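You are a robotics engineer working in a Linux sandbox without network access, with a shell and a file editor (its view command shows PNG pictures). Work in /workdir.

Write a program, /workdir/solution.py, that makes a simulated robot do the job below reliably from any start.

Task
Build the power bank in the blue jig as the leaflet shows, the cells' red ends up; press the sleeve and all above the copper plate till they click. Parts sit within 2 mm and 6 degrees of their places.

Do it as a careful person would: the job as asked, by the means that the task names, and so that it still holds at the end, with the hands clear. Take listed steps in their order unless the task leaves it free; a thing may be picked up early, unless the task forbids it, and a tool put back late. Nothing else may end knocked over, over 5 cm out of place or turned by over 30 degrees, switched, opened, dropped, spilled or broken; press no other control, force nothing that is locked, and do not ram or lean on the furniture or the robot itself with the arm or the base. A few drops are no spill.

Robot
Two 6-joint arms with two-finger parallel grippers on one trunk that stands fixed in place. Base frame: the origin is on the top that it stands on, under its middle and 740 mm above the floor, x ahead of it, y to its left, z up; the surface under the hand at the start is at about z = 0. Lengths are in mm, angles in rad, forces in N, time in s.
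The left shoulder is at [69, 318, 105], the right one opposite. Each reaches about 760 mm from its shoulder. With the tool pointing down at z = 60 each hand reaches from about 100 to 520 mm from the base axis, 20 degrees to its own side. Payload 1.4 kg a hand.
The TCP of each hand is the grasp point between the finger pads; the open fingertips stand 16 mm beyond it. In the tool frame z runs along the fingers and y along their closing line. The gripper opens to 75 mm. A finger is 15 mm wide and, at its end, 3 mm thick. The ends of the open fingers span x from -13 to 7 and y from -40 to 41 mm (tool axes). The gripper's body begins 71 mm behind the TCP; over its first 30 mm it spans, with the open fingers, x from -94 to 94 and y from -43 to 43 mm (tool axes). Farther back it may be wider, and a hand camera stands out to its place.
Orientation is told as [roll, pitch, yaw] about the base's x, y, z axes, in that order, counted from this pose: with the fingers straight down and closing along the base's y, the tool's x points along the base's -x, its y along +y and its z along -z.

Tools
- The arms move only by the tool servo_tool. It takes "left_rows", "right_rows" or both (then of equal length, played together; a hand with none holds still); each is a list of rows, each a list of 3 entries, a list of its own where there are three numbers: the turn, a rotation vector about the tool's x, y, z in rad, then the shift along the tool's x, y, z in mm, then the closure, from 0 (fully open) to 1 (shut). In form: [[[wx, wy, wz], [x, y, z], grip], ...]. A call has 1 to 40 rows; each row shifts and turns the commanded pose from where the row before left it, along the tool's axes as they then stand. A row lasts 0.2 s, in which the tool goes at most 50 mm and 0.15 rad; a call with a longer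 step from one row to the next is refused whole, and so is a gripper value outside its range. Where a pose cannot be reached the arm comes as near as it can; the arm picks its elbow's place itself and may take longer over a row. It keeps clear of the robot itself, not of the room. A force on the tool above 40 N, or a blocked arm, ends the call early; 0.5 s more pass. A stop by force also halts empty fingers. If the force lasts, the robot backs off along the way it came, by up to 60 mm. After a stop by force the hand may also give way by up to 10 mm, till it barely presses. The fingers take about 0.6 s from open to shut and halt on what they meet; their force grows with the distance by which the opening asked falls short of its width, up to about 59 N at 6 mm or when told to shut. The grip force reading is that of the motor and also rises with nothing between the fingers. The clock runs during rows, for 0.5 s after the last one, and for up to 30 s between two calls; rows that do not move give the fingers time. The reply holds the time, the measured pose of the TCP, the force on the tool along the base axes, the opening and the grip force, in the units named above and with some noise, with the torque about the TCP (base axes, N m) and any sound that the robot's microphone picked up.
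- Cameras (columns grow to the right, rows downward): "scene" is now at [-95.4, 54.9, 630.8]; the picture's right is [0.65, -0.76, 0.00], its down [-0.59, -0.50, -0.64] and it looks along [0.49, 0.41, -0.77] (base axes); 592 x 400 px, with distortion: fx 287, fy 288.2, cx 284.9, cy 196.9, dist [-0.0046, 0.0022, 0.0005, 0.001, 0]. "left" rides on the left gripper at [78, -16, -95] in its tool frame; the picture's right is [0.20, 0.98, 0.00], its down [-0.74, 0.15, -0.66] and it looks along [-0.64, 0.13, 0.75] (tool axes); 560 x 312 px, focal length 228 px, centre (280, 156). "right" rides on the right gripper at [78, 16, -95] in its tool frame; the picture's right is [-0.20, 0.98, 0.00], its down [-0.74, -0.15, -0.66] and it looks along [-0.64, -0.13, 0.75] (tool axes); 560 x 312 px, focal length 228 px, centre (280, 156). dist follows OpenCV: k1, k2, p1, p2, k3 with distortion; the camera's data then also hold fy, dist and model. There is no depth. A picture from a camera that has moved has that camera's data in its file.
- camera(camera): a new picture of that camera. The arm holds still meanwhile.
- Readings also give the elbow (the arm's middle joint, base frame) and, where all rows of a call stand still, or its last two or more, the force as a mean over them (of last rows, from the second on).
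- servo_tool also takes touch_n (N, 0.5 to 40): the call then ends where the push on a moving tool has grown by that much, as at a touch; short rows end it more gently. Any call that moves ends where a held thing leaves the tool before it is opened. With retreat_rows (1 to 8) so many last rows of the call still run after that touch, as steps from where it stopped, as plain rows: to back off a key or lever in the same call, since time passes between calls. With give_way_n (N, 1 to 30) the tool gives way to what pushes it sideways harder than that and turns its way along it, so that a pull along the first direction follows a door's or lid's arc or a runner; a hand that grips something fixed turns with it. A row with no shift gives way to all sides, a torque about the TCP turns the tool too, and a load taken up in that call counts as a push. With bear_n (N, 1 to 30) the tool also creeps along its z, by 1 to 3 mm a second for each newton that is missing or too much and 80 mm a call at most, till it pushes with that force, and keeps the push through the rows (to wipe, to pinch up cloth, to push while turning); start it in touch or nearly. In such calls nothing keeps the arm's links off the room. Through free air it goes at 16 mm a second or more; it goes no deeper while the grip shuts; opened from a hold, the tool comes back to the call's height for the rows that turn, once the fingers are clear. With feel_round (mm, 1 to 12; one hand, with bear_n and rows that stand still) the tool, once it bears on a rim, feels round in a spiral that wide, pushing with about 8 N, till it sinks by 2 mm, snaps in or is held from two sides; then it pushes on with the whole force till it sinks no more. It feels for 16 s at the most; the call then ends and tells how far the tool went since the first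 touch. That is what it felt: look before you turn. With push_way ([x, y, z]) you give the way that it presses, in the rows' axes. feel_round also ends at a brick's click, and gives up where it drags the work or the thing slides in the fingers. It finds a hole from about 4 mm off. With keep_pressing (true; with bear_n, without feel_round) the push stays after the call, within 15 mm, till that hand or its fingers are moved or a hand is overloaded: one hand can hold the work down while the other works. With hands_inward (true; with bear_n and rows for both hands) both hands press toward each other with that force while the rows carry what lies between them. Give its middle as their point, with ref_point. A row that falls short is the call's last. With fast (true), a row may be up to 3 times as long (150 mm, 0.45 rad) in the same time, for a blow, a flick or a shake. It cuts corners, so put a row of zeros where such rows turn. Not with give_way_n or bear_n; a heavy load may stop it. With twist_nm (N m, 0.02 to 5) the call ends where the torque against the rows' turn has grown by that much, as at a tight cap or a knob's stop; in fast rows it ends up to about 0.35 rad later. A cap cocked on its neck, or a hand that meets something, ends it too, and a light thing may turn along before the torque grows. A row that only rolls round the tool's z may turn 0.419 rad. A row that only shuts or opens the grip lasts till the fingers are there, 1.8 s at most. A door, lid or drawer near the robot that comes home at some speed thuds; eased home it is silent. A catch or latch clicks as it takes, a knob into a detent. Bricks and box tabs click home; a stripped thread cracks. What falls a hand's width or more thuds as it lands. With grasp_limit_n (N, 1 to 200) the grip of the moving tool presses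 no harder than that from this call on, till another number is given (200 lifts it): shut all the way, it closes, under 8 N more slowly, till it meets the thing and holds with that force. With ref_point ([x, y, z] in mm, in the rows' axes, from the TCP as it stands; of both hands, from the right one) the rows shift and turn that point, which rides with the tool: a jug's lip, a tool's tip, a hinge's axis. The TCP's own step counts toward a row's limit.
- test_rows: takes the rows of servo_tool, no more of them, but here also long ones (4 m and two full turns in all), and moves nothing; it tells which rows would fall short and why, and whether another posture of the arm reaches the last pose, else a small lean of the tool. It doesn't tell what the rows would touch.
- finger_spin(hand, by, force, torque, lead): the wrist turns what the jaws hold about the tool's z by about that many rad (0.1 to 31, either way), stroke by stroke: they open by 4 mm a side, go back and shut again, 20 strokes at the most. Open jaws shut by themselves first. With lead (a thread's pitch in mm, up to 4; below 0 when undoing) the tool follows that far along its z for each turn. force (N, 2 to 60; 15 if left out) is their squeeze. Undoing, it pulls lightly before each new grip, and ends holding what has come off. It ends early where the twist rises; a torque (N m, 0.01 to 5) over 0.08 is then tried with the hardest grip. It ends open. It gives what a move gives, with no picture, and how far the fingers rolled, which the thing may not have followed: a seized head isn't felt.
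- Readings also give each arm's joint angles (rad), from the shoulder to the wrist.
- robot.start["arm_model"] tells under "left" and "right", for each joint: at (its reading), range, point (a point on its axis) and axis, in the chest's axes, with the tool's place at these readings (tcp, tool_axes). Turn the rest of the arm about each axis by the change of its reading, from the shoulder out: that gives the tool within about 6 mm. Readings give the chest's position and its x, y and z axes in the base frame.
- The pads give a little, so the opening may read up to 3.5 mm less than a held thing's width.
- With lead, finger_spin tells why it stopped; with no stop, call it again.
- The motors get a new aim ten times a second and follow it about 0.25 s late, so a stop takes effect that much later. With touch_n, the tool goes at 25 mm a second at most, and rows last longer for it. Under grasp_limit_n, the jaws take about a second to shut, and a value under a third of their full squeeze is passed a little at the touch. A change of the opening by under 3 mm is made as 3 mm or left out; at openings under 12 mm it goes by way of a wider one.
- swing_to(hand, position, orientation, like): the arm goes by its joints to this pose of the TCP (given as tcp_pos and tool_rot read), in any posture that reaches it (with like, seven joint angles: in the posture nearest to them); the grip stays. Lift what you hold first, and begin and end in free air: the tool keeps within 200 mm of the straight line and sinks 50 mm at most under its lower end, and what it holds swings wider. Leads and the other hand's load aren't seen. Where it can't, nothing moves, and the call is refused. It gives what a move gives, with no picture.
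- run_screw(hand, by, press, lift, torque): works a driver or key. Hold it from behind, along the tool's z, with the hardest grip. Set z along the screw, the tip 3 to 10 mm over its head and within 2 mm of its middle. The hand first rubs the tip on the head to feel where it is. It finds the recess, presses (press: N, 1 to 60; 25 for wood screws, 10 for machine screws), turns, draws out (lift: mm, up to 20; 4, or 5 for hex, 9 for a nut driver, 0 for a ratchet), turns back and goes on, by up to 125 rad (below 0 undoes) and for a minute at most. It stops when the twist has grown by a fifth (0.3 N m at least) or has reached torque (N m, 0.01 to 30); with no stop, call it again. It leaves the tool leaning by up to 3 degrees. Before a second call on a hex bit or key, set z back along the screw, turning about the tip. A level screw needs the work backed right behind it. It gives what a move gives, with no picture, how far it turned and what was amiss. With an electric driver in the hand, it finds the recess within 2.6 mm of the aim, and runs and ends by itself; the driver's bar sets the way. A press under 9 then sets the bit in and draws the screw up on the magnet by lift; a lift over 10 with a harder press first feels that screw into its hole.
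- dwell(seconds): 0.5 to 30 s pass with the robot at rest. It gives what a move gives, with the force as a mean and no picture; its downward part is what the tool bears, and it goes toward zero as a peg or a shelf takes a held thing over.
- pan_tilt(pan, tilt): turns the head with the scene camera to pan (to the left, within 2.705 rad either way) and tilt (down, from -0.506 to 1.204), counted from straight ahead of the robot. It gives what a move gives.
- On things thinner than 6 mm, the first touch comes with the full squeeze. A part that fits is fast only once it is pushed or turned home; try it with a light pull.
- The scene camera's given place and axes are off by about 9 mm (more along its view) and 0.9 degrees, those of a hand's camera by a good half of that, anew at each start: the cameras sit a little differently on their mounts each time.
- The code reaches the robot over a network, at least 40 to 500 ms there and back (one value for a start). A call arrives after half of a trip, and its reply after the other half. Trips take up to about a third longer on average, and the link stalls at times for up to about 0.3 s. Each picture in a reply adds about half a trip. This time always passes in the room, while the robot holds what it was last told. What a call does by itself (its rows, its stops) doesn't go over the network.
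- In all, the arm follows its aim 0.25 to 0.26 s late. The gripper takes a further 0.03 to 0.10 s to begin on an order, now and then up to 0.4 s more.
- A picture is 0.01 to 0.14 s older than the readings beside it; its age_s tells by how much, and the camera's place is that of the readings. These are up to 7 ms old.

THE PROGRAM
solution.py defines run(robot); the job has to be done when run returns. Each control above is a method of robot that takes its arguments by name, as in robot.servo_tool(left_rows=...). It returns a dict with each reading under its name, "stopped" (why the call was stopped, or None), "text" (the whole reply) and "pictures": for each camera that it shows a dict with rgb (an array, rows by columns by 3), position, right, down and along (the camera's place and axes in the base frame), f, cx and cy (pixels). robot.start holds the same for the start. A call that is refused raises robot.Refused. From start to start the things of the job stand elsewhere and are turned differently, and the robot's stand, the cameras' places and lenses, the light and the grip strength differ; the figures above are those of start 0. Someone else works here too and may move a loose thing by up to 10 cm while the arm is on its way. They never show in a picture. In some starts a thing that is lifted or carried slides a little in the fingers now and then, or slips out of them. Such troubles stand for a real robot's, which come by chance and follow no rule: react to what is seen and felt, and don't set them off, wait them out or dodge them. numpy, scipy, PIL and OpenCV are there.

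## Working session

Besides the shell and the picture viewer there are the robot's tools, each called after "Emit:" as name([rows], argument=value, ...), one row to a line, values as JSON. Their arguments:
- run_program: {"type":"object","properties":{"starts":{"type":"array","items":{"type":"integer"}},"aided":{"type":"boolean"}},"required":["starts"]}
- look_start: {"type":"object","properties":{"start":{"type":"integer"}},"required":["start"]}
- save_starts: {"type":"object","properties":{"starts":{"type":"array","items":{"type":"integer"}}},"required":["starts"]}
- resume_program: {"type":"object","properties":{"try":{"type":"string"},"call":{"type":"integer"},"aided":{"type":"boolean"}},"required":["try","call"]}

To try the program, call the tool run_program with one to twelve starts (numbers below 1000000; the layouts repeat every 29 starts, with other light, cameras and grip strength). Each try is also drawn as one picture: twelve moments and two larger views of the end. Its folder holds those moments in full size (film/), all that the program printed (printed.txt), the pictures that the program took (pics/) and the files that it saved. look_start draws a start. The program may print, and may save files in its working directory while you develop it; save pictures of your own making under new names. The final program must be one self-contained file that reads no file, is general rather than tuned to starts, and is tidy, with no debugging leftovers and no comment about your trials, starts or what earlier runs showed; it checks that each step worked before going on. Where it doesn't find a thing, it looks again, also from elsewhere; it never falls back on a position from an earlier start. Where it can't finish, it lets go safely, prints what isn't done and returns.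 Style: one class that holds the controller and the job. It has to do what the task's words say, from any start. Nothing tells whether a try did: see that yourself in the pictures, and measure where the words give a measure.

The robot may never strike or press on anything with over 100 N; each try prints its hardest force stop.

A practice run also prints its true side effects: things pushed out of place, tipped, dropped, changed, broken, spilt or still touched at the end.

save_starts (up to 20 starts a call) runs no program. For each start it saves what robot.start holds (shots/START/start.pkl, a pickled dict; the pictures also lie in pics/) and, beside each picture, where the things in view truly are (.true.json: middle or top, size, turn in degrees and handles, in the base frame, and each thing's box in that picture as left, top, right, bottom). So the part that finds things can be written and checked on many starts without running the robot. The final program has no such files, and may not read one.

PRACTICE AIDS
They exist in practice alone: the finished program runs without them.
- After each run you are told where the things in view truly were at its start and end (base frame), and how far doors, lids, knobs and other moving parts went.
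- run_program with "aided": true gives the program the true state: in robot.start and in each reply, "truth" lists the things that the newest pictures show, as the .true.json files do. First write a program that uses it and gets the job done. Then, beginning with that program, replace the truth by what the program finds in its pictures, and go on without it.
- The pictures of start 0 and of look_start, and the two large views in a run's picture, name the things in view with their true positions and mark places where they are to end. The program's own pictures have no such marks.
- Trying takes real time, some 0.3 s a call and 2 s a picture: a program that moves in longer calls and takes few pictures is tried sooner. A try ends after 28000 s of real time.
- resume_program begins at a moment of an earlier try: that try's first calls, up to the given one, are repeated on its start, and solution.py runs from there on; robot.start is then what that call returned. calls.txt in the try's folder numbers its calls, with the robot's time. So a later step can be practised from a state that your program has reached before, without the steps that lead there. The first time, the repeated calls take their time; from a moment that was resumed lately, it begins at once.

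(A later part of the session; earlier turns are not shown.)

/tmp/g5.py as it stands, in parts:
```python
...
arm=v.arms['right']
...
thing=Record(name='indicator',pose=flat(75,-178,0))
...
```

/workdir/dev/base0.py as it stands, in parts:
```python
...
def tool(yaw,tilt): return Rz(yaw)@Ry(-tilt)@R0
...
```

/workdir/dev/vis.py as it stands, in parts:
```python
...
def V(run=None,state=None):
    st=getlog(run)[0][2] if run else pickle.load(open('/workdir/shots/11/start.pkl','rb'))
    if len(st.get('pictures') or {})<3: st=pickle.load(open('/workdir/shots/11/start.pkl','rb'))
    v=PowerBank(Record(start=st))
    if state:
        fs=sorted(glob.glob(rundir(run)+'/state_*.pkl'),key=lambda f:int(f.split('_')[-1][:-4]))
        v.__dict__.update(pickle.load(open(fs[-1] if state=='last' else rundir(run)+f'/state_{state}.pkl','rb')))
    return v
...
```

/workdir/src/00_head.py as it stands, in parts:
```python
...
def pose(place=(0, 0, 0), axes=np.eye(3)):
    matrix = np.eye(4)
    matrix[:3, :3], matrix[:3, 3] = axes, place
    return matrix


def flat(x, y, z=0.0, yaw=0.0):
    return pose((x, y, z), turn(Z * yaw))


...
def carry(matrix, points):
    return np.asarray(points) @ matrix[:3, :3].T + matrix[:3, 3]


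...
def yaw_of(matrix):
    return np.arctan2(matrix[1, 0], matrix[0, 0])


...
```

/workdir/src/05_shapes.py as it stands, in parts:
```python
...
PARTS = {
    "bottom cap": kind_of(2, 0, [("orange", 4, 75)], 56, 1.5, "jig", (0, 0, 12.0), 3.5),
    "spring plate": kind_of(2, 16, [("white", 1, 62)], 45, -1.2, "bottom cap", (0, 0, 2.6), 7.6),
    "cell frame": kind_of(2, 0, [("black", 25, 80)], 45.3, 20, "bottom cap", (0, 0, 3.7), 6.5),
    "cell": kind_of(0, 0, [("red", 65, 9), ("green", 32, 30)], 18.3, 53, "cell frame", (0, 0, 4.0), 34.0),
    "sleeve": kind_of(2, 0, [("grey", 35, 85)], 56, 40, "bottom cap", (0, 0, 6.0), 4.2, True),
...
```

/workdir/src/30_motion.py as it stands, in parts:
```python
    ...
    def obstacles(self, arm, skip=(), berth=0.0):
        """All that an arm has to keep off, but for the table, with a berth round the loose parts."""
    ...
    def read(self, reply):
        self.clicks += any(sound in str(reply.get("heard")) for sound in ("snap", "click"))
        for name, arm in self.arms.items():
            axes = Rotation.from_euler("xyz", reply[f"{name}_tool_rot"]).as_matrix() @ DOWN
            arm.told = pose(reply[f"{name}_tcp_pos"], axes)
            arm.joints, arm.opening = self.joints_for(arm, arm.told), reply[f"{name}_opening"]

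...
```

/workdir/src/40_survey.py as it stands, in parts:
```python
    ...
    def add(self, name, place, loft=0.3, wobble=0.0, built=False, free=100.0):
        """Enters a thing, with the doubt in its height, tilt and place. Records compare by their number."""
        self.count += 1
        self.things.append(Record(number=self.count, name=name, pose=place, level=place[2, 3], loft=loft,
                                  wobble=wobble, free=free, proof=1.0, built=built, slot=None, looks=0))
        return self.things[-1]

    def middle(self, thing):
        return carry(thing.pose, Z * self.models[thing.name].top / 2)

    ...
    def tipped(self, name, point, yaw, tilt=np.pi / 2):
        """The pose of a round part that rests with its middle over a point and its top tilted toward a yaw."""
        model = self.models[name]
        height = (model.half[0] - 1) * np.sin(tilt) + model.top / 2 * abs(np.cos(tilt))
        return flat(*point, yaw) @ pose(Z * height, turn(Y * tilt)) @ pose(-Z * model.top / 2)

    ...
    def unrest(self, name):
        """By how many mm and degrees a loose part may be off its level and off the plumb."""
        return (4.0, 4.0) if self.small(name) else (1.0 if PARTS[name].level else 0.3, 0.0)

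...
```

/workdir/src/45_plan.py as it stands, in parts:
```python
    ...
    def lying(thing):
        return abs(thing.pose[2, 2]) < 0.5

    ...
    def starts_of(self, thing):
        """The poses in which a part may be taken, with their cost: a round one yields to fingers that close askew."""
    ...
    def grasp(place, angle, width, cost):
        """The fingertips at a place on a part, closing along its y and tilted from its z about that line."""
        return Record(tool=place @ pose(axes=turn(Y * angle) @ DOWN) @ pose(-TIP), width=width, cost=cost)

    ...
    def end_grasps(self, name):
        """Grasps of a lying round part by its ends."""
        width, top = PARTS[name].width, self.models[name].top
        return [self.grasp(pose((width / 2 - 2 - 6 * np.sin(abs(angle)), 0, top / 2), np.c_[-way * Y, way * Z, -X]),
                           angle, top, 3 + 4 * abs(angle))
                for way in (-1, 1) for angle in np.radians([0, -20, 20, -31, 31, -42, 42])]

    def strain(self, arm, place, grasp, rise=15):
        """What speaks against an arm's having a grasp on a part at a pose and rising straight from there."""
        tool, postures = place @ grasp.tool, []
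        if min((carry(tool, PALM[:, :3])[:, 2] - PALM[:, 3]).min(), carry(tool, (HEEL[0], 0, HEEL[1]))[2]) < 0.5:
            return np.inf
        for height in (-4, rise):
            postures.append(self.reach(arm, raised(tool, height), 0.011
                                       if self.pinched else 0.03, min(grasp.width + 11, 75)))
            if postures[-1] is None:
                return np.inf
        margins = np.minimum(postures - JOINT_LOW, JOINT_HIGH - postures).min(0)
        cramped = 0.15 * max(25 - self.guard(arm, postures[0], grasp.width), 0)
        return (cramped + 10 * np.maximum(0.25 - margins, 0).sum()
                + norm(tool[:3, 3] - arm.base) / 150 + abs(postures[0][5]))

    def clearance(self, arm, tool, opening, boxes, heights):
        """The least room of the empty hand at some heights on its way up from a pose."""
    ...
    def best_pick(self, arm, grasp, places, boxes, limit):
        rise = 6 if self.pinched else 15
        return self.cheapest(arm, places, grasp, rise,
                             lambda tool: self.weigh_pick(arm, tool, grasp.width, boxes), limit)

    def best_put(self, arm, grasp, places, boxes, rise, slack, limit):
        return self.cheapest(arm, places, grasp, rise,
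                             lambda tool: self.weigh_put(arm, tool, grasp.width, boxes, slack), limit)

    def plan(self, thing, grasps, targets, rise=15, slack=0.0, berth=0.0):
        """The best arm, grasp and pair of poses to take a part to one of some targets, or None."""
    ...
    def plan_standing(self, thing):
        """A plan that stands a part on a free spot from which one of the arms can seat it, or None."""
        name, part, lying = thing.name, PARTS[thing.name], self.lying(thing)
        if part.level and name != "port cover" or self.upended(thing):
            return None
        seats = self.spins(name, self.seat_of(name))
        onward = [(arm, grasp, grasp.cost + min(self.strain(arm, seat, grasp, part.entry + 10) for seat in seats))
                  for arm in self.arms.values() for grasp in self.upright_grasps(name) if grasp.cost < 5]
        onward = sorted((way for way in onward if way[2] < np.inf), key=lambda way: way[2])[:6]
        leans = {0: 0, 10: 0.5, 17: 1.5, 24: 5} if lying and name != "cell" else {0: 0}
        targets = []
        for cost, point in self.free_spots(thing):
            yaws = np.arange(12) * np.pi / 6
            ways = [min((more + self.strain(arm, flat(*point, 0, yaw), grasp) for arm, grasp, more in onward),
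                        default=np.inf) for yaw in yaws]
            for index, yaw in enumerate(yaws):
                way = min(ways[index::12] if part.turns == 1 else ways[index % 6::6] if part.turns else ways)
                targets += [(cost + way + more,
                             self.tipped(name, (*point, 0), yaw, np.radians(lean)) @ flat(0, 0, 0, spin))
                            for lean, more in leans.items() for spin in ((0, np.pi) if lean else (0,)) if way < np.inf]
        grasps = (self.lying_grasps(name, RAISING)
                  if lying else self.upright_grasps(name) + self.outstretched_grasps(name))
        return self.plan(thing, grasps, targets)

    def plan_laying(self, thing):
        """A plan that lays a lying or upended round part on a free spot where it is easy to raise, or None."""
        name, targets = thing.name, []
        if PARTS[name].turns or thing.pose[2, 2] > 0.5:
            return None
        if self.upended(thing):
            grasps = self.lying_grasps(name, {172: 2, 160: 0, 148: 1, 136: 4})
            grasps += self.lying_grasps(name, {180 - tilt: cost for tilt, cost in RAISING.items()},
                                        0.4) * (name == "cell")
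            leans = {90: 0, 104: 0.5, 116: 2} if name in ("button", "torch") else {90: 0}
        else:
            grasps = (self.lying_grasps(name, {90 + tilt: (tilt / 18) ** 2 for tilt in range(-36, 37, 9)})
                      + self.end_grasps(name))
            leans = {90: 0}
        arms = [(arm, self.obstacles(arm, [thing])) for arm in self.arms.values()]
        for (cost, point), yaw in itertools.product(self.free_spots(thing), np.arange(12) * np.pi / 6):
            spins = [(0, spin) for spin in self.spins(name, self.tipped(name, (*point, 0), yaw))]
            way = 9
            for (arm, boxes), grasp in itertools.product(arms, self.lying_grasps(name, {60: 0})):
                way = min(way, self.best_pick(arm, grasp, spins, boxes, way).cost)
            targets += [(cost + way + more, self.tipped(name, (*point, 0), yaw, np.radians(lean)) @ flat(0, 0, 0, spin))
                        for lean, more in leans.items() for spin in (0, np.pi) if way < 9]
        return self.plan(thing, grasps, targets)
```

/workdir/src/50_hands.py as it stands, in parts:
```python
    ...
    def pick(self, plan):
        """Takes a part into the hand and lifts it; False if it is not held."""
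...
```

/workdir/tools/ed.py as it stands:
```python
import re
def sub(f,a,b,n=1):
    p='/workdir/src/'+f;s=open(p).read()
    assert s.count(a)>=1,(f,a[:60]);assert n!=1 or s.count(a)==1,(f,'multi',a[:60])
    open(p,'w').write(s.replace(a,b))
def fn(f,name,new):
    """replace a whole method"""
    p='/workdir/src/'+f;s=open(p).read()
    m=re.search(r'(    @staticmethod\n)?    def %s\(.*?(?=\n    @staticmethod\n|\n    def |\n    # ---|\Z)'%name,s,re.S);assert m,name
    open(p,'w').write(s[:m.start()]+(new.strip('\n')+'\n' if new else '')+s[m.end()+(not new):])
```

View /workdir/view/a.png

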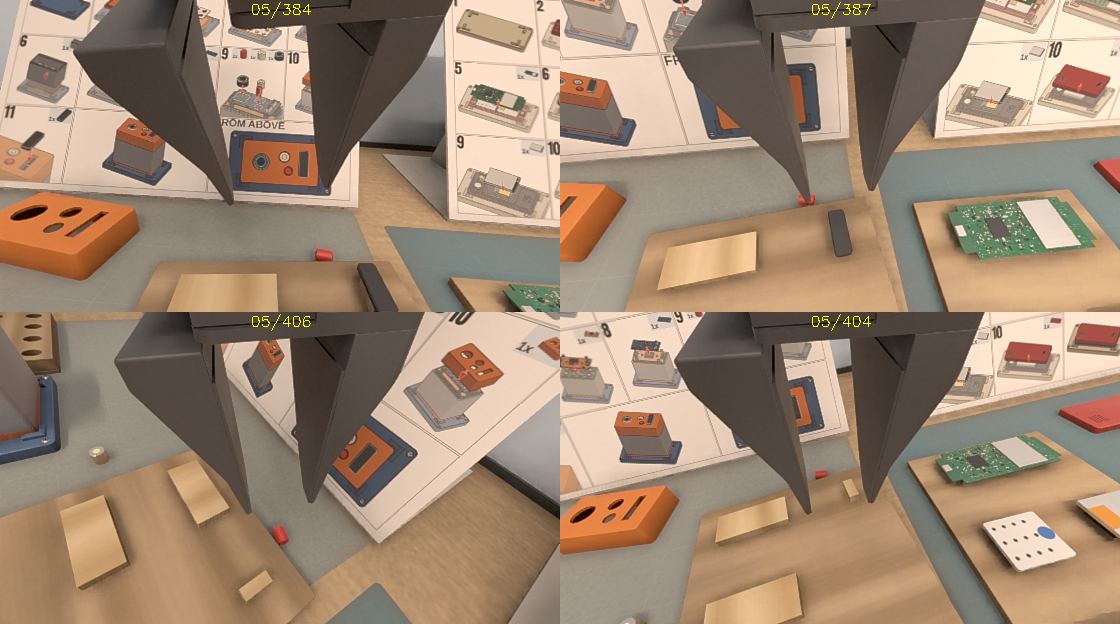

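```bash
cd /workdir && cat src/00_head.py | sed -n 1,108p && cat > /tmp/a.py <<'E'
exec(open('/workdir/dev/vis.py').read())
v=V('040_start205','369')
for t in v.things:
    if not getattr(t,'built',False): print(t.name,t.pose[:3,3].round(1),round(yaw_of(t.pose),2),t.proof)
print(v.models['tray'].boxes, v.models['button'].top, v.models['button'].radius)
E
python /tmp/a.py
```

```text
"""Builds the power bank in the blue jig, as its leaflet shows.

The arms' readings are some degrees off, so the program first calibrates each arm on
pictures of the jig. From then on it finds every part by fitting a model of its edges
to the hand camera's picture, and guides part and seat together by the same means.
Lengths are in mm, angles in rad, poses are 4 x 4 matrices in the base frame.
"""
import itertools
from types import SimpleNamespace as Record

import cv2
import numpy as np
from scipy.spatial.transform import Rotation

X, Y, Z = np.eye(3)
DOWN = np.diag([-1.0, 1.0, -1.0])
SIDE = {"left": -1, "right": 1}
JOINT_LOW = np.array([-2.583, -1.535, 0.4, -1.535, 0.035, -2.059])
JOINT_HIGH = np.array([3.019, 2.059, 3.054, 1.535, 3.106, 2.059])
LINKS = np.array([[20, 0, 0], [0, 0, 264], [-60, 0, 245], [0, 0, 74], [0, 0, 0], [44, 0, 166.35]])
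# An arm's errors: six joint offsets, four joints' sag under the hand, the whole arm's shift,
# the camera's turn and the camera's shift.
ERRORS = 19
ERROR_MEAN = np.r_[np.zeros(6), np.radians([0.12, 0, 0.5, 0.5]), np.zeros(9)]
ERROR_SPREAD = np.r_[np.radians([1.5, 1.5, 1.5, 3, 2.5, 2.5, 0.1, 0.1, 0.15, 0.25]), 13, 10, 8,
                     np.radians([0.5] * 3), 5, 5, 5]
JOINT_PLAY = np.radians([0.11, 0.08, 0.08, 0.1, 0.1, 0.1])
PARK = np.array([0, -0.45, 1.05, 1.3, 1.57, 0])
CRUISE = 80  # above every loose thing
FRICTION = np.radians(0.2)  # by which a joint trails its command
STIFFNESS = np.array([80, 80, 80, 10, 10, 10]) * 1000  # N mm to the rad


def turn(vector):
    return cv2.Rodrigues(np.asarray(vector, float))[0]


def turn_of(matrix):
    return Rotation.from_matrix(matrix[:3, :3]).as_rotvec()


def pose(place=(0, 0, 0), axes=np.eye(3)):
    matrix = np.eye(4)
    matrix[:3, :3], matrix[:3, 3] = axes, place
    return matrix


def flat(x, y, z=0.0, yaw=0.0):
    return pose((x, y, z), turn(Z * yaw))


def raised(matrix, height):
    return pose(Z * height) @ matrix


def inverse(matrix):
    return pose(-matrix[:3, :3].T @ matrix[:3, 3], matrix[:3, :3].T)


def carry(matrix, points):
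    return np.asarray(points) @ matrix[:3, :3].T + matrix[:3, 3]


def nudge(matrix, twist):
    """Turns a pose about its own origin by twist[:3] and shifts it by twist[3:]."""
    return pose(matrix[:3, 3] + twist[3:], turn(twist[:3]) @ matrix[:3, :3])


def gap(first, second):
    """The twist that nudges the first pose onto the second."""
    return np.r_[turn_of(second[:3, :3] @ first[:3, :3].T), second[:3, 3] - first[:3, 3]]


def yaw_of(matrix):
    return np.arctan2(matrix[1, 0], matrix[0, 0])


def wrap(angle, period=2 * np.pi):
    return (angle + period / 2) % period - period / 2


def norm(vectors):
    return np.sqrt(np.einsum("...i,...i", vectors, vectors, dtype=float))


def unit(vectors):
    return vectors / (norm(vectors)[..., None] + 1e-12)


def spread(tilt, yaw, across, height):
    """Covariance of a twist, from standard deviations in degrees and mm."""
    return np.diag(np.r_[np.radians([tilt, tilt, yaw]), across, across, height] ** 2)


def block(colour, length, width, low, high, x=0.0, y=0.0, corner=0.0, kind="solid"):
    """One layer of a shape: a rounded rectangle that is solid, a hole or only a mark."""
    return Record(colour=colour, length=length, width=width, low=low, high=high, x=x, y=y,
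                  corner=corner, kind=kind)


def disc(colour, diameter, low, high, x=0.0, y=0.0, kind="solid"):
    return block(colour, diameter, diameter, low, high, x, y, diameter / 2, kind)


def mirrored(x, y):
    return sorted({(a * x, b * y) for a in (-1, 1) for b in (-1, 1)})


torch [330.5 -86.2   0.2] -0.17 1.0
indicator [239.8  95.9   9.5] 1.58 0.5632181633294687
top cap [443.5 -20.5  -0.5] -1.71 1.0
port cover [ 405.4 -264.8   14.7] 1.66 0.9258561945157555
button [ 470.2 -157.8    4.3] 2.36 1.0
[(array([[1., 0., 0., 0.],
       [0., 1., 0., 0.],
       [0., 0., 1., 4.],
       [0., 0., 0., 1.]]), array([ 90., 110.,   4.]), 0.0)] 13.6 6.858935777509511
```

```bash
cd /workdir && cat src/30_motion.py
```

```text
    # ------------------------------------------------------------------ room

    @staticmethod
    def boxes_of(layers):
        """A shape as boxes: pose, half sizes, corner radius. A wide hollow leaves four walls."""
        hollow = [k for k in layers if k.kind == "hole" and k.length > 60 and k.low > 0]
        solids = [k for k in layers if k.kind == "solid"]
        for hole in hollow:
            body = solids.pop(0)
            end, side = (body.length - hole.length) / 2, (body.width - hole.width) / 2
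            solids += [block("", end, body.width, 0, body.high, x) for x, _ in mirrored((body.length - end) / 2, 0)]
            solids += [block("", body.length, side, 0, body.high, 0, y)
                       for _, y in mirrored(0, (body.width - side) / 2)]
        return [(pose((k.x, k.y, (k.low + k.high) / 2)), np.array([k.length, k.width, k.high - k.low]) / 2, k.corner)
                for k in solids]

    @staticmethod
    def rod(start, end, radius):
        """A box with round edges that covers a rod."""
        along = unit(end - start)
        across = unit(np.cross(along, (0.1, 0.9, 0.4)))
        place = pose((start + end) / 2, np.c_[across, np.cross(along, across), along])
        return place, np.array([radius, radius, norm(end - start) / 2 + radius]), radius

    def body_of(self, arm):
        """Boxes round an arm while it is parked."""
        points, _, tool = self.true_chain(arm, PARK)
        return [self.rod(points[k], points[k + 1], 48) for k in (1, 2, 3)] + [
            (tool @ pose((-20, 0, -135)), np.array([75, 75, 75]), 20),
            (tool @ pose((75, 0, -100)), np.array([25, 35, 25]), 0),
            (tool @ pose((-25, 0, -25)), np.array([35, 55, 42]), 0)]

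    def fixtures(self, arm):
        """Boxes for the mast, the arms' posts, the other arm, the wall and the leaflets."""
        boxes = [self.rod(rod[:3], rod[3:6], rod[6] - 3) for rod in GUARD_RODS[:2]]
        boxes += [(pose((0, 0, 8)), (55, 55, 14), 55)] + self.walls
        for other in self.arms.values():
            boxes += [(pose(other.base + Z * 22), (38, 38, 22), 38), (pose(other.base + Z * 100), (52, 52, 58), 45)]
            boxes += [] if other is arm else self.body_of(other)
        return boxes

    @staticmethod
    def boxes(boxes):
        places, halves, corners = (np.array(column, float) for column in zip(*boxes))
        return Record(backs=np.linalg.inv(places), halves=halves, corners=corners)

    def obstacles(self, arm, skip=(), berth=0.0):
        """All that an arm has to keep off, but for the table, with a berth round the loose parts."""
        boxes = self.fixtures(arm)
        for thing in self.things:
            more = 0.0 if thing.built else berth
            boxes += [(thing.pose @ place, half + more, corner + more)
                      for place, half, corner in self.models[thing.name].boxes if thing not in skip]
        return self.boxes(boxes)

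    @staticmethod
    def measure(boxes, points, chosen=slice(None)):
        """The signed distance of each point (columns) from each box (rows)."""
        backs, corners = boxes.backs[chosen], boxes.corners[chosen, None]
        beyond = (np.abs(points @ backs[:, :3, :3].transpose(0, 2, 1) + backs[:, None, :3, 3])
                  - boxes.halves[chosen, None])
        long, wide, high = beyond[..., 0] + corners, beyond[..., 1] + corners, beyond[..., 2]
        side = np.hypot(np.maximum(long, 0), np.maximum(wide, 0)) + np.minimum(np.maximum(long, wide), 0) - corners
        return np.hypot(np.maximum(side, 0), np.maximum(high, 0)) + np.minimum(np.maximum(side, high), 0)

    def distances(self, boxes, balls):
        """How near the balls (rows of centre and radius) come to each box; 99 for those out of range."""
        coarse = balls[(balls[:, 3] > 0) | (np.arange(len(balls)) % 12 == 0)]
        near = (self.measure(boxes, coarse[:, :3]) - coarse[:, 3]).min(1) < 70
        distances = np.full(len(near), 99.0)
        distances[near] = (self.measure(boxes, balls[:, :3], near) - balls[:, 3]).min(1)
        return distances

    @staticmethod
    def finger_points():
        """Points on one finger's skin, densest at the tip."""
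        points = []
        for level in (17, 14, 10, 5, 0, -5, -11, -18, -27, -36, HEEL[1], -58, -69):
            front, back, inner, outer = (np.interp(1 - level, -FINGER[:, 0], FINGER[:, k]) for k in range(1, 5))
            back = HEEL[0] if level <= HEEL[1] else back
            count = int((front - back) / (3.5 + (17 - level) / 7)) + 2
            points += [(x, y, level) for x in np.linspace(front, back, count) for y in (inner, outer)]
        return np.array(points)

    def balls_of(self, arm, joints, opening, load=None):
        """Balls that cover the forearm, the hand and its load, which is a name and a pose in the tool."""
        points, ways, tool = self.true_chain(arm, joints)
        finger = self.skin + Y * opening / 2
        local = [finger, finger * (1, -1, 1)] + ([carry(load[1], self.models[load[0]].skin)] if load else [])
        fine = carry(tool, np.vstack(local))
        corner = points[3] - turn(ways[2] * np.arctan2(60, 245)) @ unit(points[3] - points[2]) * 245
        links = np.vstack([points[2], np.linspace(corner, points[3], 6)])
        wrist = points[4] + np.outer((-45, 0, 45), SIDE[arm.name] * ways[4])
        return np.vstack([np.c_[links, np.full(7, 45)], np.c_[wrist, (50, 38, 38)],
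                          np.c_[carry(tool, PALM[:, :3]), PALM[:, 3]], np.c_[fine, np.zeros(len(fine))]])

    def rooms(self, arm, joints, boxes, floor=0.0):
        """The clearances of an arm, with its fingers and load as they are, at other readings."""
        balls = self.balls_of(arm, joints, arm.opening, arm.held)
        allowed = 3 * (self.guard(arm, joints, arm.opening) - 3)
        return np.r_[self.distances(boxes, balls), (balls[:, 2] - balls[:, 3]).min() - floor, allowed]

    def room(self, arm, joints, boxes, floor=0.0):
        return self.rooms(arm, joints, boxes, floor).min()

    def slop(self, arm):
        """How far the fingertips may be from where the calibration puts them."""
        levers = self.levers(arm, arm.joints, self.tool_at(arm, arm.joints)[:3, 3])[3:, :13]
        return 2 * np.trace(levers @ self.doubt[arm.slot:, arm.slot:][:13, :13] @ levers.T) ** 0.5

    def lifted(self, arm, tool, height, opening=None):
        """The tool's pose higher up, leaning and shifting as far as it must; None if there is no such pose."""
        outward = (tool[:3, 3] - arm.base) * (1, 1, 0)
        lean, shift = (0.04, -1.5) if norm(outward) > 190 else (0.025, 2.5)
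        ways = [np.r_[np.cross(unit(outward), Z) * lean, shift * unit(outward)], np.r_[0, 0, 0, 2, 0, 0]]
        steps = [k * way for k in range(max(8, int(height / 1.5))) for way in ways[:1 + (k > 0)]]
        margins = (0.03, 0.01) if self.pinched and height > 5 else (0.01,)
        offers = ((nudge(raised(tool, height), step), margin) for margin in margins for step in steps)
        return next((place for place, margin in offers if self.reach(arm, place, margin, opening) is not None), None)

    def lowest(self, arm, joints):
        balls = self.balls_of(arm, joints, arm.opening, arm.held)
        return (balls[:, 2] - balls[:, 3]).min()

    def climb(self, arm, joints, height):
        """Readings that raise the hand till all of it and of its load is above a height, as far as it can."""
        path, tool = [joints], self.tool_at(arm, joints)
        while (missing := height - self.lowest(arm, path[-1])) >= 1 and len(path) < 25:
            tool = self.lifted(arm, tool, min(missing, 12))
            if tool is None:
                break
            path.append(self.reach(arm, tool, 0.01))
        return path

    @staticmethod
    def line(start, end):
        """Readings evenly spaced from one posture to another, the first left out."""
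        count = int(np.abs((end - start) * (1, 1, 0.8, 0.6, 0.5, 0.5)).max() / 0.015) + 1
        return list(np.linspace(start, end, count + 1)[1:])

    def thin(self, arm, path, step):
        """As few readings of a path, bar the first, as keep each row under a step, a shorter one near the body."""
        tools = [self.chain(arm, joints)[2] for joints in path]
        rooms = [self.guard(arm, joints, arm.opening) for joints in path]
        kept, last = [], tools[0]
        for number, tool, following in zip(itertools.count(1), tools[1:], tools[2:]):
            twist, room = gap(last, following), min(rooms[max(number - 6, 0):number + 7])
            if max(norm(twist[:3]) * 320, norm(twist[3:])) > min(step, max(room, 16)):
                kept, last = kept + [path[number]], tool
        return kept + path[1:][-1:]

    def route(self, arm, goal):
        """A free path to a posture: up, across above all loose things and down. None if there is none."""
        boxes, slop = self.obstacles(arm), min(self.slop(arm), 30)
        lowest = max(CRUISE, self.stack_top() + 4) if arm.held else CRUISE

        def free(path, margins, floor=-50.0):
            return all((self.rooms(arm, joints, boxes, floor) > margins).all() for joints in path)

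        for wish, height in itertools.product((22, 8), lowest + slop + np.array([12, 45, 80])):
            ends = [self.climb(arm, joints, height) for joints in (arm.joints, goal)]
            if not all(free(end[1:], min(self.room(arm, end[0], boxes), 5) - 2) for end in ends):
                continue
            start, end, floor = ends[0][-1], ends[1][-1], CRUISE + 7 - wish
            margins = np.minimum(*(self.rooms(arm, joints, boxes, floor) - 1 for joints in (start, end)))
            for attempt in range(25):
                via = (start + end) / 2 + attempt ** 0.5 * self.chance.normal(0, 0.07, 6) * (1, 1, 1, 1, 1, 2)
                via = np.clip(via, JOINT_LOW + 0.03, JOINT_HIGH - 0.03)
                across = self.line(start, via) + self.line(via, end)
                if free(across[::-2], np.minimum(margins - np.clip(margins - 6, 0, 99) / 4, wish + slop), floor):
                    up, down = self.thin(arm, ends[0], 26), self.thin(arm, ends[1][::-1], 26)
                    return up + up[-1:] + self.thin(arm, [start] + across, 42) + [end][:len(down)] + down
        return None

    # ------------------------------------------------------------------ motion

    def read(self, reply):
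        self.clicks += any(sound in str(reply.get("heard")) for sound in ("snap", "click"))
        for name, arm in self.arms.items():
            axes = Rotation.from_euler("xyz", reply[f"{name}_tool_rot"]).as_matrix() @ DOWN
            arm.told = pose(reply[f"{name}_tcp_pos"], axes)
            arm.joints, arm.opening = self.joints_for(arm, arm.told), reply[f"{name}_opening"]

    def servo(self, arm, orders, **options):
        """Commands a series of poses; False if they were cut short.

        Rows count to 0.1 mm, so each makes up for the last one's rounding."""
        rows = []
        for order in orders:
            twist = gap(arm.order, order)
            for left in range(int(max(norm(twist[:3]) / 0.148, norm(twist[3:]) / 49)) + 1, 0, -1):
                spin, shift = gap(arm.order, order).reshape(2, 3) @ arm.order[:3, :3] / left
                rows.append([spin.round(4).tolist(), shift.round(1).tolist(), arm.grip])
                arm.order = arm.order @ pose(rows[-1][1], turn(rows[-1][0]))
        for first in range(0, len(rows), 40):
            try:
                reply = self.robot.servo_tool(**{f"{arm.name}_rows": rows[first:first + 40]}, **options)
            except self.robot.Refused:
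                self.lose_track(arm)
                return False
            self.read(reply)
            short = any("out of reach" in key for key in reply)
            if reply["stopped"] or short:
                self.pinched |= short
                self.lose_track(arm)
                return False
        return True

    @staticmethod
    def lose_track(arm):
        """Takes the readings for the commanded pose, which is no longer known."""
        arm.order, arm.goal, arm.slack, arm.tracked, arm.trust = arm.told, arm.joints, np.zeros(6), False, 1.0

    def regain_track(self, arm):
        """Makes the commanded pose known again by naming one outright; the hand must be in free air."""
        place = arm.told[:3, 3].round(1)
        angles = Rotation.from_matrix(arm.told[:3, :3] @ DOWN).as_euler("xyz").round(3)
        try:
            reply = self.robot.swing_to(hand=arm.name, position=place.tolist(), orientation=angles.tolist(),
                                        like=np.insert(arm.joints, 2, 0).tolist())
        except self.robot.Refused:
            return
        self.read(reply)
        self.lose_track(arm)
        if not reply["stopped"]:
            arm.order, arm.tracked = pose(place, Rotation.from_euler("xyz", angles).as_matrix() @ DOWN), True
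            arm.goal, arm.sag, arm.trust = self.joints_for(arm, arm.order), np.zeros(6), 0.5

    def follow(self, arm, path, free=True, **options):
        """Plays a path of readings, with commands that lead them by the joints' friction and sag.

        The sag is learnt from paths that end in free air. Returns whether it ran to its end."""
        arm.trust = 0.5 if np.abs(path[-1] - arm.goal).max() > 0.2 else max(0.2, arm.trust / (1 + arm.trust))
        orders = []
        for joints in path:
            arm.slack = np.clip(arm.slack + 2 * (joints - arm.goal), -FRICTION, FRICTION)
            arm.goal = joints
            orders.append(self.chain(arm,
                                     np.clip(joints + arm.slack + arm.sag, JOINT_LOW + 0.01, JOINT_HIGH - 0.01))[2])
        if not self.servo(arm, orders, **options):
            return False
        arm.sag = arm.sag + free * arm.trust * np.clip(arm.goal - arm.joints, -0.02, 0.02)
        return True

    def glide(self, arm, tool, step=10.0, **options):
        """Takes the tool straight to a true pose; False if that is out of reach or it is stopped."""
        start = self.tool_at(arm, arm.goal)
        twist = gap(start, tool)
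        count = int(max(norm(twist[:3]) * 150, norm(twist[3:])) / step) + 1
        path = [self.reach(arm, nudge(start, twist * k / count), 0.0) for k in range(1, count + 1)]
        return all(joints is not None for joints in path) and self.follow(arm, path, **options)

    def set_fingers(self, arm, opening, **options):
        arm.grip = float(np.clip(1 - opening / 75, 0, 1))
        return self.servo(arm, [arm.order], **options)

    def travel(self, arm, goal):
        """Takes the arm to a posture by a free path; False if there is none or it is stopped."""
        path = self.route(arm, goal)
        if path is None or not self.follow(arm, path):
            return False
        if not arm.tracked:
            self.regain_track(arm)
        return True

    def park(self, arm):
        if np.abs(arm.joints - PARK).max() > 0.05 and not (arm.studied and self.travel(arm, PARK)):
            path = self.climb(arm, arm.joints, 2 * CRUISE) if arm.studied else [arm.joints]
            self.follow(arm, self.thin(arm, path + self.line(path[-1], PARK), 42))
            self.regain_track(arm)
```

```bash
cd /workdir && cat src/05_shapes.py | sed -n 1,148p && cat > /tmp/a.py <<'E'
exec(open('/workdir/dev/vis.py').read())
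v=V('040_start205','last')
for t in v.things:
    if t not in v.stack: print(t.name,t.pose[:3,3].round(1),round(yaw_of(t.pose),2),t.proof, t.pose[:3,2])
print(v.walls)
E
python /tmp/a.py
```

```text
# Colours as ranges of log(red / green), log(blue / green) and log brightness against the table.
COLOURS = {
    "blue": ((-0.75, -0.13), (0.10, 0.60), (-1.5, 0.7)),
    "print": ((-0.60, -0.06), (0.04, 0.45), (-1.5, 0.7)),
    "orange": ((0.42, 1.30), (-1.30, -0.33), (-1.5, 0.6)),
    "copper": ((0.31, 1.00), (-0.90, -0.28), (-1.2, 0.6)),
    "green": ((-1.80, -0.22), (-0.65, -0.08), (-1.6, 0.5)),
    "red": ((0.45, 1.80), (-0.60, 0.25), (-2.2, 0.5)),
    "cyan": ((-1.20, -0.20), (-0.02, 0.30), (-0.6, 1.0)),
    "glass": ((-1.10, 0.15), (-0.15, 0.40), (-3.0, 0.1)),
    "black": ((-0.15, 0.22), (-0.22, 0.20), (-3.0, -0.55)),
    "grey": ((-0.05, 0.07), (-0.07, 0.08), (-1.4, 0.6)),
    "white": ((-0.08, 0.15), (-0.18, 0.08), (0.25, 1.5)),
    "steel": ((-0.12, 0.20), (-0.22, 0.12), (-0.8, 1.5)),
    "yellow": ((-0.05, 0.35), (-1.20, -0.25), (-0.6, 1.5)),
    "slate": ((-0.12, 0.10), (-0.12, 0.15), (-2.0, -0.1)),
    "wood": ((0.10, 0.32), (-0.48, -0.18), (-1.0, 0.6)),
    "paper": ((0.0, 0.14), (-0.18, 0.0), (0.15, 1.5)),
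    "glint": ((-0.30, 0.20), (-0.60, 0.25), (0.22, 3.0)),
    "finger": ((-0.20, 0.35), (-0.30, 0.20), (-3.0, -0.40)),
    "gloss": ((-0.30, 0.58), (-0.45, 0.30), (-3.0, -0.62)),
    "lens": ((-0.10, 0.13), (-1.30, -0.36), (-1.0, 1.5)),
}
# The least tint, the sum of the first two, of colours that differ from others by little else.
TINTS = {"red": 0.25, "grey": -0.035, "paper": -0.05, "white": -0.075, "glint": -0.085}
COLOUR_TABLE = np.array([ranges + ((TINTS.get(name, -9), 9),) for name, ranges in COLOURS.items()], np.float32)
NEUTRAL = ("black", "grey", "white", "glint")
GRID = 4  # cells of a height map to the mm
SPACING = 1.6  # between the samples of an edge
SURE = 0.5  # the proof that settles a thing
LEAFLET_LEAN, LEAFLET_WIDTH = 0.52, 424
BLEED = 0.25  # pixels by which blur may swell or shrink an outline
EDGE = 0.07  # the contrast at which an edge counts by half

# A finger's sections from the tip up: z, front x, back x, inner and outer y from the pad's plane.
FINGER = np.array([[16, 7, -4.9, 0, 2.8], [-10.5, 6.9, -28.2, 0.7, 7.6], [-42, 7, -57.3, 3, 20.6],
                   [-60, 7.5, -90, 3.5, 24], [-71, 8, -94, 3.5, 24]])
HEEL = (-94, -46)  # back x and z of a finger's carriage
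TIP = np.array([1.0, 0, 17])  # midway between the fingertips
# Balls that cover the rest of the hand: centre in the tool frame and radius.
PALM = np.array([(x, y, -88, 20) for x in (-74, -42, -10) for y in (-42, -14, 14, 42)]
                + [(78, -14, -95, 19), (78, 14, -95, 19), (40, 0, -110, 22), (0, 0, -120, 25),
                   (-44, 0, -125, 40), (-44, 0, -166, 42)])

# What the robot keeps apart by itself: balls in the left hand, balls in a finger from its pad's plane,
# and rods (two ends and a radius) for the mast, the arms' posts and their feet.
GUARD_HAND = np.array([(88, -20, -108, 11), (-55, 0, -86, 42)])
GUARD_FINGER = np.array([(8, 2.5, 15, 0), (-6, -3.5, 0, 11), (-10, -3.5, -11, 14),
                         (-84, 14.5, -58, 9), (-50, 6.5, -55, 17),
                         (-3, 12.5, -55, 12)])
GUARD_RODS = np.array([(15, 0, 46, -150, 0, 503, 23), (15, 0, 24, -9, 0, 73, 44)]
                      + [(60, y, 65, 60, y, 117, 41) for y in (-300, 300)]
                      + [(x, y - 89, 40, x, y + 89, 40, 24) for x in (46, 74) for y in (-300, 300)], float)
GUARD_PARKED = np.array([72, 300, 98, -39, 300, 269, 62.0])  # the left upper arm while it is parked

# Each shape stands on z = 0 with its length along x.
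SHAPES = {
    "jig": [block("blue", 134.5, 78.0, 0, 10.5, corner=5.0)]
    + [block("blue", 16.0, 4.4, 10.5, 13.5, x, y) for x, y in mirrored(47.1, 31.2)]
    + [block("blue", 4.4, 16.0, 10.5, 13.5, x, y) for x, y in mirrored(53.1, 25.1)]
    + [disc("steel", 5.4, 11.7, 11.7, x, y, "mark") for x, y in mirrored(62.2, 33.2)],
    "bottom cap": [block("orange", 100, 56, 0, 6.0, corner=3.8),
                   block("orange", 90.0, 46.0, 2.3, 6.0, kind="hole")]
    + [block("orange", 2.2, 47.0, 6.0, 10.2, x, y) for x, y in mirrored(46.1, 0)]
    + [block("orange", 28.0, 2.2, 6.0, 10.2, x, y) for x, y in mirrored(31.0, 24.1)],
    "spring plate": [block("white", 89.0, 45.0, 0, 1.0, corner=2)]
    + [disc("steel", 11.0, 1.5, 1.5, x, y, "mark") for x, y in mirrored(10.8, 10.8) + mirrored(32.4, 10.8)],
    "cell frame": [block("black", 89.0, 45.3, 0, 38.0, corner=1.3)]
    + [disc("black", 19.1, 0, 38.0, x, y, "hole") for x, y in mirrored(10.8, 10.8) + mirrored(32.4, 10.8)]
    + [disc("black", 4.8, 38.0, 74, x, y) for x, y in mirrored(21.6, 0)],
    "cell": [disc("green", 17.8, 0, 65), disc("red", 13.7, 65, 65, kind="mark"),
             disc("steel", 8.0, 65, 65, kind="mark")],
    "sleeve": [block("grey", 100, 56, 0, 62.0, corner=3.9), block("grey", 94.4, 50.4, 62.0, 65.0),
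               block("grey", 90.5, 46.5, 0, 65.0, kind="hole")],
    "copper plate": [block("copper", 88.7, 44.7, 0, 1.3, corner=1), block("black", 24.0, 19.9, 1.3, 7.0)]
    + [disc("copper", 5.5, 0, 1.3, x, y, "hole") for x, y in mirrored(21.6, 0)]
    + [disc("steel", 6.9, 1.3, 1.3, x, y, "mark") for x, y in mirrored(32.4, 10.8)]
    + [block("black", 5.4, 20.0, 1.3, 7.0, x, y) for x, y in mirrored(37.8, 0)]
    + [block("black", 2.3, 20.0, 1.3, 9.0, x, y) for x, y in mirrored(42.0, 0)]
    + [block("black", 8.0, 2.3, 1.3, 9.0, x, y) for x, y in mirrored(32.1, 21.5)],
    "board": [block("print", 80, 40, 0, 1.6, corner=2)]
    + [block("steel", size + wall, size + wall, 1.6, 4.0, x, y, kind=kind)
       for size, x, y in ((21.3, -25.1, 0), (14.3, 5.1, 8.1), (11.3, 11.1, -10.0))
       for wall, kind in ((1.7, "solid"), (0, "hole"))]
    + [block("steel", 5.3, 12.8, 1.6, 10.0, 30.7, y) for y in (-8.0, 8.0)]
    + [block("black", 4.0, 11.5, 10.0, 10.0, 30.7, y, kind="mark") for y in (-8.0, 8.0)],
    "top cap": [block("orange", 100, 56, 0, 25.0, corner=3.8),
                disc("orange", 22.0, 23, 25.0, -25.1, 0, "hole"),
                disc("orange", 14.9, 23, 25.0, 5.1, 8.2, "hole"),
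                disc("orange", 11.9, 23, 25.0, 11.1, -9.9, "hole"),
                block("orange", 8.1, 31.2, 23, 25.0, 30.8, 0, kind="hole")],
    "port cover": [block("black", 13.0, 35.0, 5.5, 8.0, corner=3.0), block("black", 7.4, 30.4, 0, 5.5)],
    "indicator": [disc("gloss", 20.0, 0, 12.0), disc("cyan", 15.6, 12.0, 12.0, kind="mark"),
                  disc("glass", 11.2, 12.0, 12.0, kind="mark")],
    "torch": [disc("steel", 13.0, 0, 12.0), disc("yellow", 7.0, 12.0, 12.0, kind="mark")],
    "button": [disc("red", 9.7, 0, 13.6)],
    "rack": [block("wood", 180.0, 88.0, 0, 20.0)]
    + [disc("wood", 20.1, 2, 20.0, x, y, "hole") for x, y in mirrored(23.0, 23.0) + mirrored(69.0, 23.0)],
    "tray": [block("wood", 180.0, 220.0, 0, 8.0)],
    "next tray": [block("wood", 150.0, 220.0, 0, 8.0)],
    "foot": [block("slate", 70.0, 200.0, 0, 3.0, corner=6.0)]
    + [disc("slate", 6.2, 0, 3.0, x, y, "hole") for x, y in mirrored(20, 50) + mirrored(20, 90)],
    "post": [disc("finger", 84, 0, 400)],
}


def kind_of(turns, level, cues, width, tip, on, seat, entry, click=False):
    """What the job needs to know of a part.

    turns: in how many ways round it fits (0: any); level: the height at which it is kept;
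    cues: colour, height and size of the patches that give it away;
    width: across which it is held; tip: the fingertips' height on it;
    on, seat: the part that guides it and its place on that; entry: how deep it is guided."""
    return Record(turns=turns, level=level, cues=cues, width=width, tip=tip, on=on, seat=seat,
                  entry=entry, click=click)


# The parts in the order of the leaflet.
PARTS = {
    "bottom cap": kind_of(2, 0, [("orange", 4, 75)], 56, 1.5, "jig", (0, 0, 12.0), 3.5),
    "spring plate": kind_of(2, 16, [("white", 1, 62)], 45, -1.2, "bottom cap", (0, 0, 2.6), 7.6),
    "cell frame": kind_of(2, 0, [("black", 25, 80)], 45.3, 20, "bottom cap", (0, 0, 3.7), 6.5),
    "cell": kind_of(0, 0, [("red", 65, 9), ("green", 32, 30)], 18.3, 53, "cell frame", (0, 0, 4.0), 34.0),
    "sleeve": kind_of(2, 0, [("grey", 35, 85)], 56, 40, "bottom cap", (0, 0, 6.0), 4.2, True),
    "copper plate": kind_of(2, 16, [("copper", 1, 50)], 44.7, -1.5, "cell frame", (0, 0, 69.4), 5.6),
    "board": kind_of(1, 16, [("blue", 2, 45)], 40, -2.5, "copper plate", (0, 0, 7.0), 2.4, True),
    "button": kind_of(0, 0, [("red", 7, 12)], 10, 5, "board", (11.1, -10, 1.6), 2.4, True),
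    "torch": kind_of(0, 0, [("glint", 12, 10), ("lens", 12, 6)], 13, 4.5, "board", (5.1, 8.1, 1.6), 2.4, True),
    "indicator": kind_of(0, 0, [("cyan", 12, 9), ("black", 7, 18)], 20, 4.5, "board", (-25.1, 0, 1.6), 2.4, True),
    "top cap": kind_of(1, 0, [("orange", 18, 80)], 56, 9, "sleeve", (0, 0, 62.0), 3.6, True),
    "port cover": kind_of(2, 16, [("black", 7, 22)], 13, 4.3, "top cap", (30.8, 0, 19.5), 5.5, True),
}
HOLES = [(x, y, 0) for x in (-32.4, -10.8, 10.8, 32.4) for y in (10.8, -10.8)]  # of the cell frame
BEARERS = ("jig", "bottom cap", "rack", "tray", "foot")  # on which small parts may lie
# How a top's mark differs in its two tones from the rest of the top, and where both lie as shares of the radius.
MARKS = {"torch": ((0, -1), (0.15, 0.35, 0.65), 0.88), "indicator": ((-1, 0), (0.15, 0.35, 0.65), 0.88),
         "cell": ((0.7, 0), (0.5, 0.6, 0.7), 0.15)}
SMALL = ("button", "torch", "indicator")
GRIP = 55
LIGHT = 2.5  # the force with which a part is rubbed on its seat
RUBS = ((2, 6, 8), (8, 9, 8), (8, 7, 6), (6, 5, 4), (4, 2, 0))  # radii of the turns, call by call
DABS = 8
YAW_TRIALS = np.radians([0, 0, 0.6, -0.6, -1.2, 0.6, 1.2])
PUSHES = (7, 13, 19, 24, 28, 31, 33, 33)
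RAISING = {48: 2, 53: 1, 58: 0, 63: 0, 68: 1}  # tilts from a lying part's axis, and what speaks against them
PLAN_LIMIT = 80


foot [ 60.  301.1   0.3] 0.0 1.0 [0. 0. 1.]
foot [  60.  -301.1    0.4] -0.0 1.0 [0. 0. 1.]
torch [331.5 -83.1  -0.3] -0.18 1.0 [0. 0. 1.]
indicator [240.7  98.7   9.7] 1.58 0.15226159840782777 [-0.    0.7   0.72]
top cap [445.  -17.1  -0.9] -1.71 1.0 [0. 0. 1.]
rack [261.4 196.2  -0.1] -1.57 1.0 [0. 0. 1.]
tray [ 324.  -210.2   -0.7] -1.47 1.0 [0. 0. 1.]
port cover [135.  -93.9  -1.3] -0.53 1.0 [0. 0. 1.]
indicator [303.   22.2  13.1] -3.13 0.5861824987870787 [-1.   -0.01  0.  ]
[(array([[   1.  ,    0.  ,    0.  ,    0.  ],
       [   0.  ,    1.  ,    0.  , 1079.42],
       [   0.  ,    0.  ,    1.  ,    0.  ],
       [   0.  ,    0.  ,    0.  ,    1.  ]]), (2000, 500, 2000), 0), (array([[   0.87,   -0.01,    0.5 ,  656.98],
       [   0.01,    1.  ,    0.01, -593.63],
       [  -0.5 ,    0.  ,    0.87,  136.56],
       [   0.  ,    0.  ,    0.  ,    1.  ]]), (60, np.float64(230.0), 200), 0), (array([[  0.87,  -0.01,   0.5 , 661.9 ],
       [  0.01,   1.  ,   0.01, -65.56],
       [ -0.5 ,   0.  ,   0.87, 136.56],
       [  0.  ,   0.  ,   0.  ,   1.  ]]), (60, np.float64(234.0), 200), 0), (array([[   0.01,    1.  ,    0.  ,  267.29],
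       [  -1.  ,    0.01,    0.  , -406.84],
       [   0.  ,    0.  ,    1.  ,    4.  ],
       [   0.  ,    0.  ,    0.  ,    1.  ]]), (75, 110, 4), 0), (array([[   0.01,    1.  ,    0.  ,  267.29],
       [  -1.  ,    0.01,    0.  , -406.84],
       [   0.  ,    0.  ,    1.  ,   12.  ],
       [   0.  ,    0.  ,    0.  ,    1.  ]]), (60, 100, 12), 0)]
```

```bash
cd /workdir && cat > /tmp/e.py <<'E'
exec(open('/workdir/tools/ed.py').read())
sub('45_plan.py','''    def strain(self, arm, place''','''    def edged(self, thing, grasps):
        """Some grasps, and for a round part that is hemmed in also the same with the fingers' very edges."""
        sides = (0, -3.5, 3.5) if self.pinched and not PARTS[thing.name].turns else (0,)
        up = X if self.lying(thing) else Z
        return [Record(tool=pose(side * np.cross(grasp.tool[:3, 1], up)) @ grasp.tool, width=grasp.width,
                       cost=grasp.cost + 1.5 * abs(side)) for grasp in grasps for side in sides]

    def strain(self, arm, place''')
sub('45_plan.py','''        return self.plan(thing, grasps, targets)

    def plan_laying''','''        return self.plan(thing, self.edged(thing, grasps), targets)

    def plan_laying''')
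sub('45_plan.py','''if way < 9]
        return self.plan(thing, grasps, targets)''','''if way < 9]
        return self.plan(thing, self.edged(thing, grasps), targets)''')
E
cp -r src dev/src_040 && python /tmp/e.py && cat > /tmp/a.py <<'E'
exec(open('/workdir/dev/vis.py').read())
def desc(pl):
    if not pl: return None
    t=pl.grasp.tool
    return f'{pl.arm.name[0]} w{pl.grasp.width} gc{pl.grasp.cost:.0f}:{pl.cost:.0f} op{pl.pick.opening:.0f} to {pl.put.place[:3,3].round()} {pl.put.place[2,2]:.1f}'
v=V('040_start205','last');v.failures=[]
tray=[t for t in v.things if t.name=='tray'][0]
for name,gp,yaw,stand in [('button',2,0,0),('button',0,0,0),('button',0.5,1.57,0),('button',0.5,.8,0),('button',0.5,0,1),('torch',0.5,0,0),('torch',.5,1.57,0),('indicator',0.5,0,0),('indicator',.5,1.57,0)]:
  r=PARTS[name].width/2;top=v.models[name].top
  ext=r if stand else r*abs(np.cos(yaw))+top/2*abs(np.sin(yaw))
  pt=carry(tray.pose,(37,110+ext+gp,0))*(1,1,0)
  pl=flat(*pt) if stand else v.tipped(name,pt,yaw_of(tray.pose)+yaw)
  for pin in (False,True):
    v.pinched=pin
    th=v.add(name,pl,*v.unrest(name))
    t0=time.time();s=v.plan_standing(th);t1=time.time();l=None if s else v.plan_laying(th)
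    print(name,gp,yaw,stand,pin,v.middle(th).round(),th.pose[:3,2].round(1),'stand',desc(s),'lay',desc(l),'%.0fs %.0fs'%(t1-t0,time.time()-t1),flush=True)
    v.things.remove(th)
    if s or l: break
E
python /tmp/a.py
```

```text
button 2 0 0 False [ 444. -235.    5.] [ 0.1 -1.   0. ] stand None lay None 4s 13s
button 2 0 0 True [ 444. -235.    5.] [ 0.1 -1.   0. ] stand None lay None 9s 33s
button 0 0 0 False [ 442. -236.    5.] [ 0.1 -1.   0. ] stand None lay None 3s 12s
button 0 0 0 True [ 442. -236.    5.] [ 0.1 -1.   0. ] stand None lay None 9s 32s
button 0.5 1.57 0 False [ 444. -235.    5.] [1.  0.1 0. ] stand None lay r w10 gc0:21 op17 to [150.   1.   5.] 0.0 2s 10s
button 0.5 0.8 0 False [ 446. -235.    5.] [ 0.8 -0.6  0. ] stand None lay None 2s 10s
button 0.5 0.8 0 True [ 446. -235.    5.] [ 0.8 -0.6  0. ] stand r w10 gc7:45 op17 to [148.  54.   1.] 1.0 lay None 5s 0s
button 0.5 0 1 False [ 443. -236.    7.] [0. 0. 1.] stand r w10 gc0:27 op27 to [150.   8.   0.] 1.0 lay None 10s 0s
torch 0.5 0 0 False [ 444. -235.    6.] [ 0.1 -1.   0. ] stand None lay r w12.0 gc3:30 op19 to [147.   3.   6.] 0.0 2s 8s
torch 0.5 1.57 0 False [ 444. -236.    6.] [1.  0.1 0. ] stand None lay r w13 gc0:30 op20 to [150.   2.   6.] 0.0 1s 7s
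indicator 0.5 0 0 False [ 448. -235.   10.] [ 0.1 -1.   0. ] stand r w20 gc0:42 op27 to [149.   6.   3.] 1.0 lay None 3s 0s
indicator 0.5 1.57 0 False [ 444. -236.   10.] [1.  0.1 0. ] stand None lay r w20 gc0:23 op27 to [150.   2.  10.] 0.0 1s 7s
```

```bash
cd /workdir && cat > /tmp/a.py <<'E'
exec(open('/workdir/dev/vis.py').read())
v=V('040_start205','last');v.failures=[];v.pinched=True
tray=[t for t in v.things if t.name=='tray'][0]
name,gp,yaw='button',2,0
r=PARTS[name].width/2;top=v.models[name].top
pt=carry(tray.pose,(37,110+r+gp,0))*(1,1,0)
th=v.add(name,v.tipped(name,pt,yaw_of(tray.pose)+yaw),*v.unrest(name))
arm=v.arms['right'];boxes=v.obstacles(arm)
starts=v.starts_of(th)
for g in v.edged(th,v.end_grasps(name)):
    p=v.best_pick(arm,g,starts,boxes,80)
    if p.cost<80: print(g.tool[:3,3],g.tool[:3,2],g.cost,p.cost,p.opening)
print(len(starts))
for g in v.edged(th,v.end_grasps(name))[:3]:
  for c,pl in starts:
    if c==0:
      s=v.strain(arm,pl,g,6)
      if s<99: print(s,(pl@g.tool)[:3,3],(pl@g.tool)[:3,0],[v.clearance(arm,pl@g.tool,21,boxes,(h,)) for h in (2.5,10,25,55,85)])
E
python /tmp/a.py
```

```text
[-14.    1.    6.8] [1. 0. 0.] 3.0 21.884656405837823 20.6
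[-14.    4.5   6.8] [1. 0. 0.] 8.25 4.056106134078948 24.6
[-15.37  -1.37   6.8 ] [0.94 0.34 0.  ] 9.646263401595464 5.508709108388606 24.6
[-15.18  -7.9    6.8 ] [0.86 0.52 0.  ] 5.164208272472969 21.87131755913394 20.6
[-15.18  -4.4    6.8 ] [0.86 0.52 0.  ] 10.414208272472969 6.403212275210622 24.6
[-14.32  -7.13   6.8 ] [0.74 0.67 0.  ] 11.182153143350474 9.558153068866034 24.6
[-14.   -1.    6.8] [1. 0. 0.] 3.0 21.88465640583683 20.6
[-14.   -4.5   6.8] [1. 0. 0.] 8.25 4.056106134078948 24.6
[-15.37   1.37   6.8 ] [ 0.94 -0.34  0.  ] 9.646263401595464 5.508709108388606 24.6
[-15.18   7.9    6.8 ] [ 0.86 -0.52  0.  ] 5.164208272472969 21.871317559134738 20.6
[-15.18   4.4    6.8 ] [ 0.86 -0.52  0.  ] 10.414208272472969 6.403212275209938 24.6
[-14.32   7.13   6.8 ] [ 0.74 -0.67  0.  ] 11.182153143350474 9.558153068865312 24.6
36
2.645999250918126 [ 445.08 -235.35   18.85] [-1.  -0.1  0. ] [np.float64(0.9794335996325572), np.float64(4.278115902834806), np.float64(17.544873527598412), np.float64(38.27823886846505), np.float64(57.91524682226708)]
2.668766387294736 [ 448.56 -235.01   18.85] [-1.  -0.1  0. ] [np.float64(3.698744041379155), np.float64(4.285551743602247), np.float64(17.549719791754153), np.float64(35.25190758684033), np.float64(54.88968165191085)]
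2.6232412156450806 [ 441.59 -235.7    18.85] [-1.  -0.1  0. ] [np.float64(-2.520523612790896), np.float64(4.29051045395914), np.float64(17.55227910690862), np.float64(41.3045721187587), np.float64(60.94079986040532)]
```

```bash
cd /workdir && cat >> /tmp/a.py <<'E'
print('---')
old=v.plan
def plan(thing,grasps,targets,**k):
    print(len(grasps),len(targets),sorted(t[0] for t in targets)[:5], thing.pose[:3,3])
    wo=v.obstacles(arm,[thing])
    for g in grasps[-42:-39]:
        p=v.best_put(arm,g,targets,wo,15,0,80);print(g.width,p.cost)
    r=old(thing,grasps,targets,**k);print(thing.pose[:3,3]);return r
v.plan=plan
print(v.plan_laying(th) is not None)
E
python /tmp/a.py | sed -n '/---/,$p'
```

```text
---
96 284 [np.float64(2.6784279183288104), np.float64(2.6784279183288104), np.float64(2.6784279183288104), np.float64(2.6784279183288104), np.float64(2.9307000175577578)] [ 443.41 -228.69    4.85]
13.6 inf
13.6 inf
13.6 inf
[ 443.41 -228.69    4.85]
False
```

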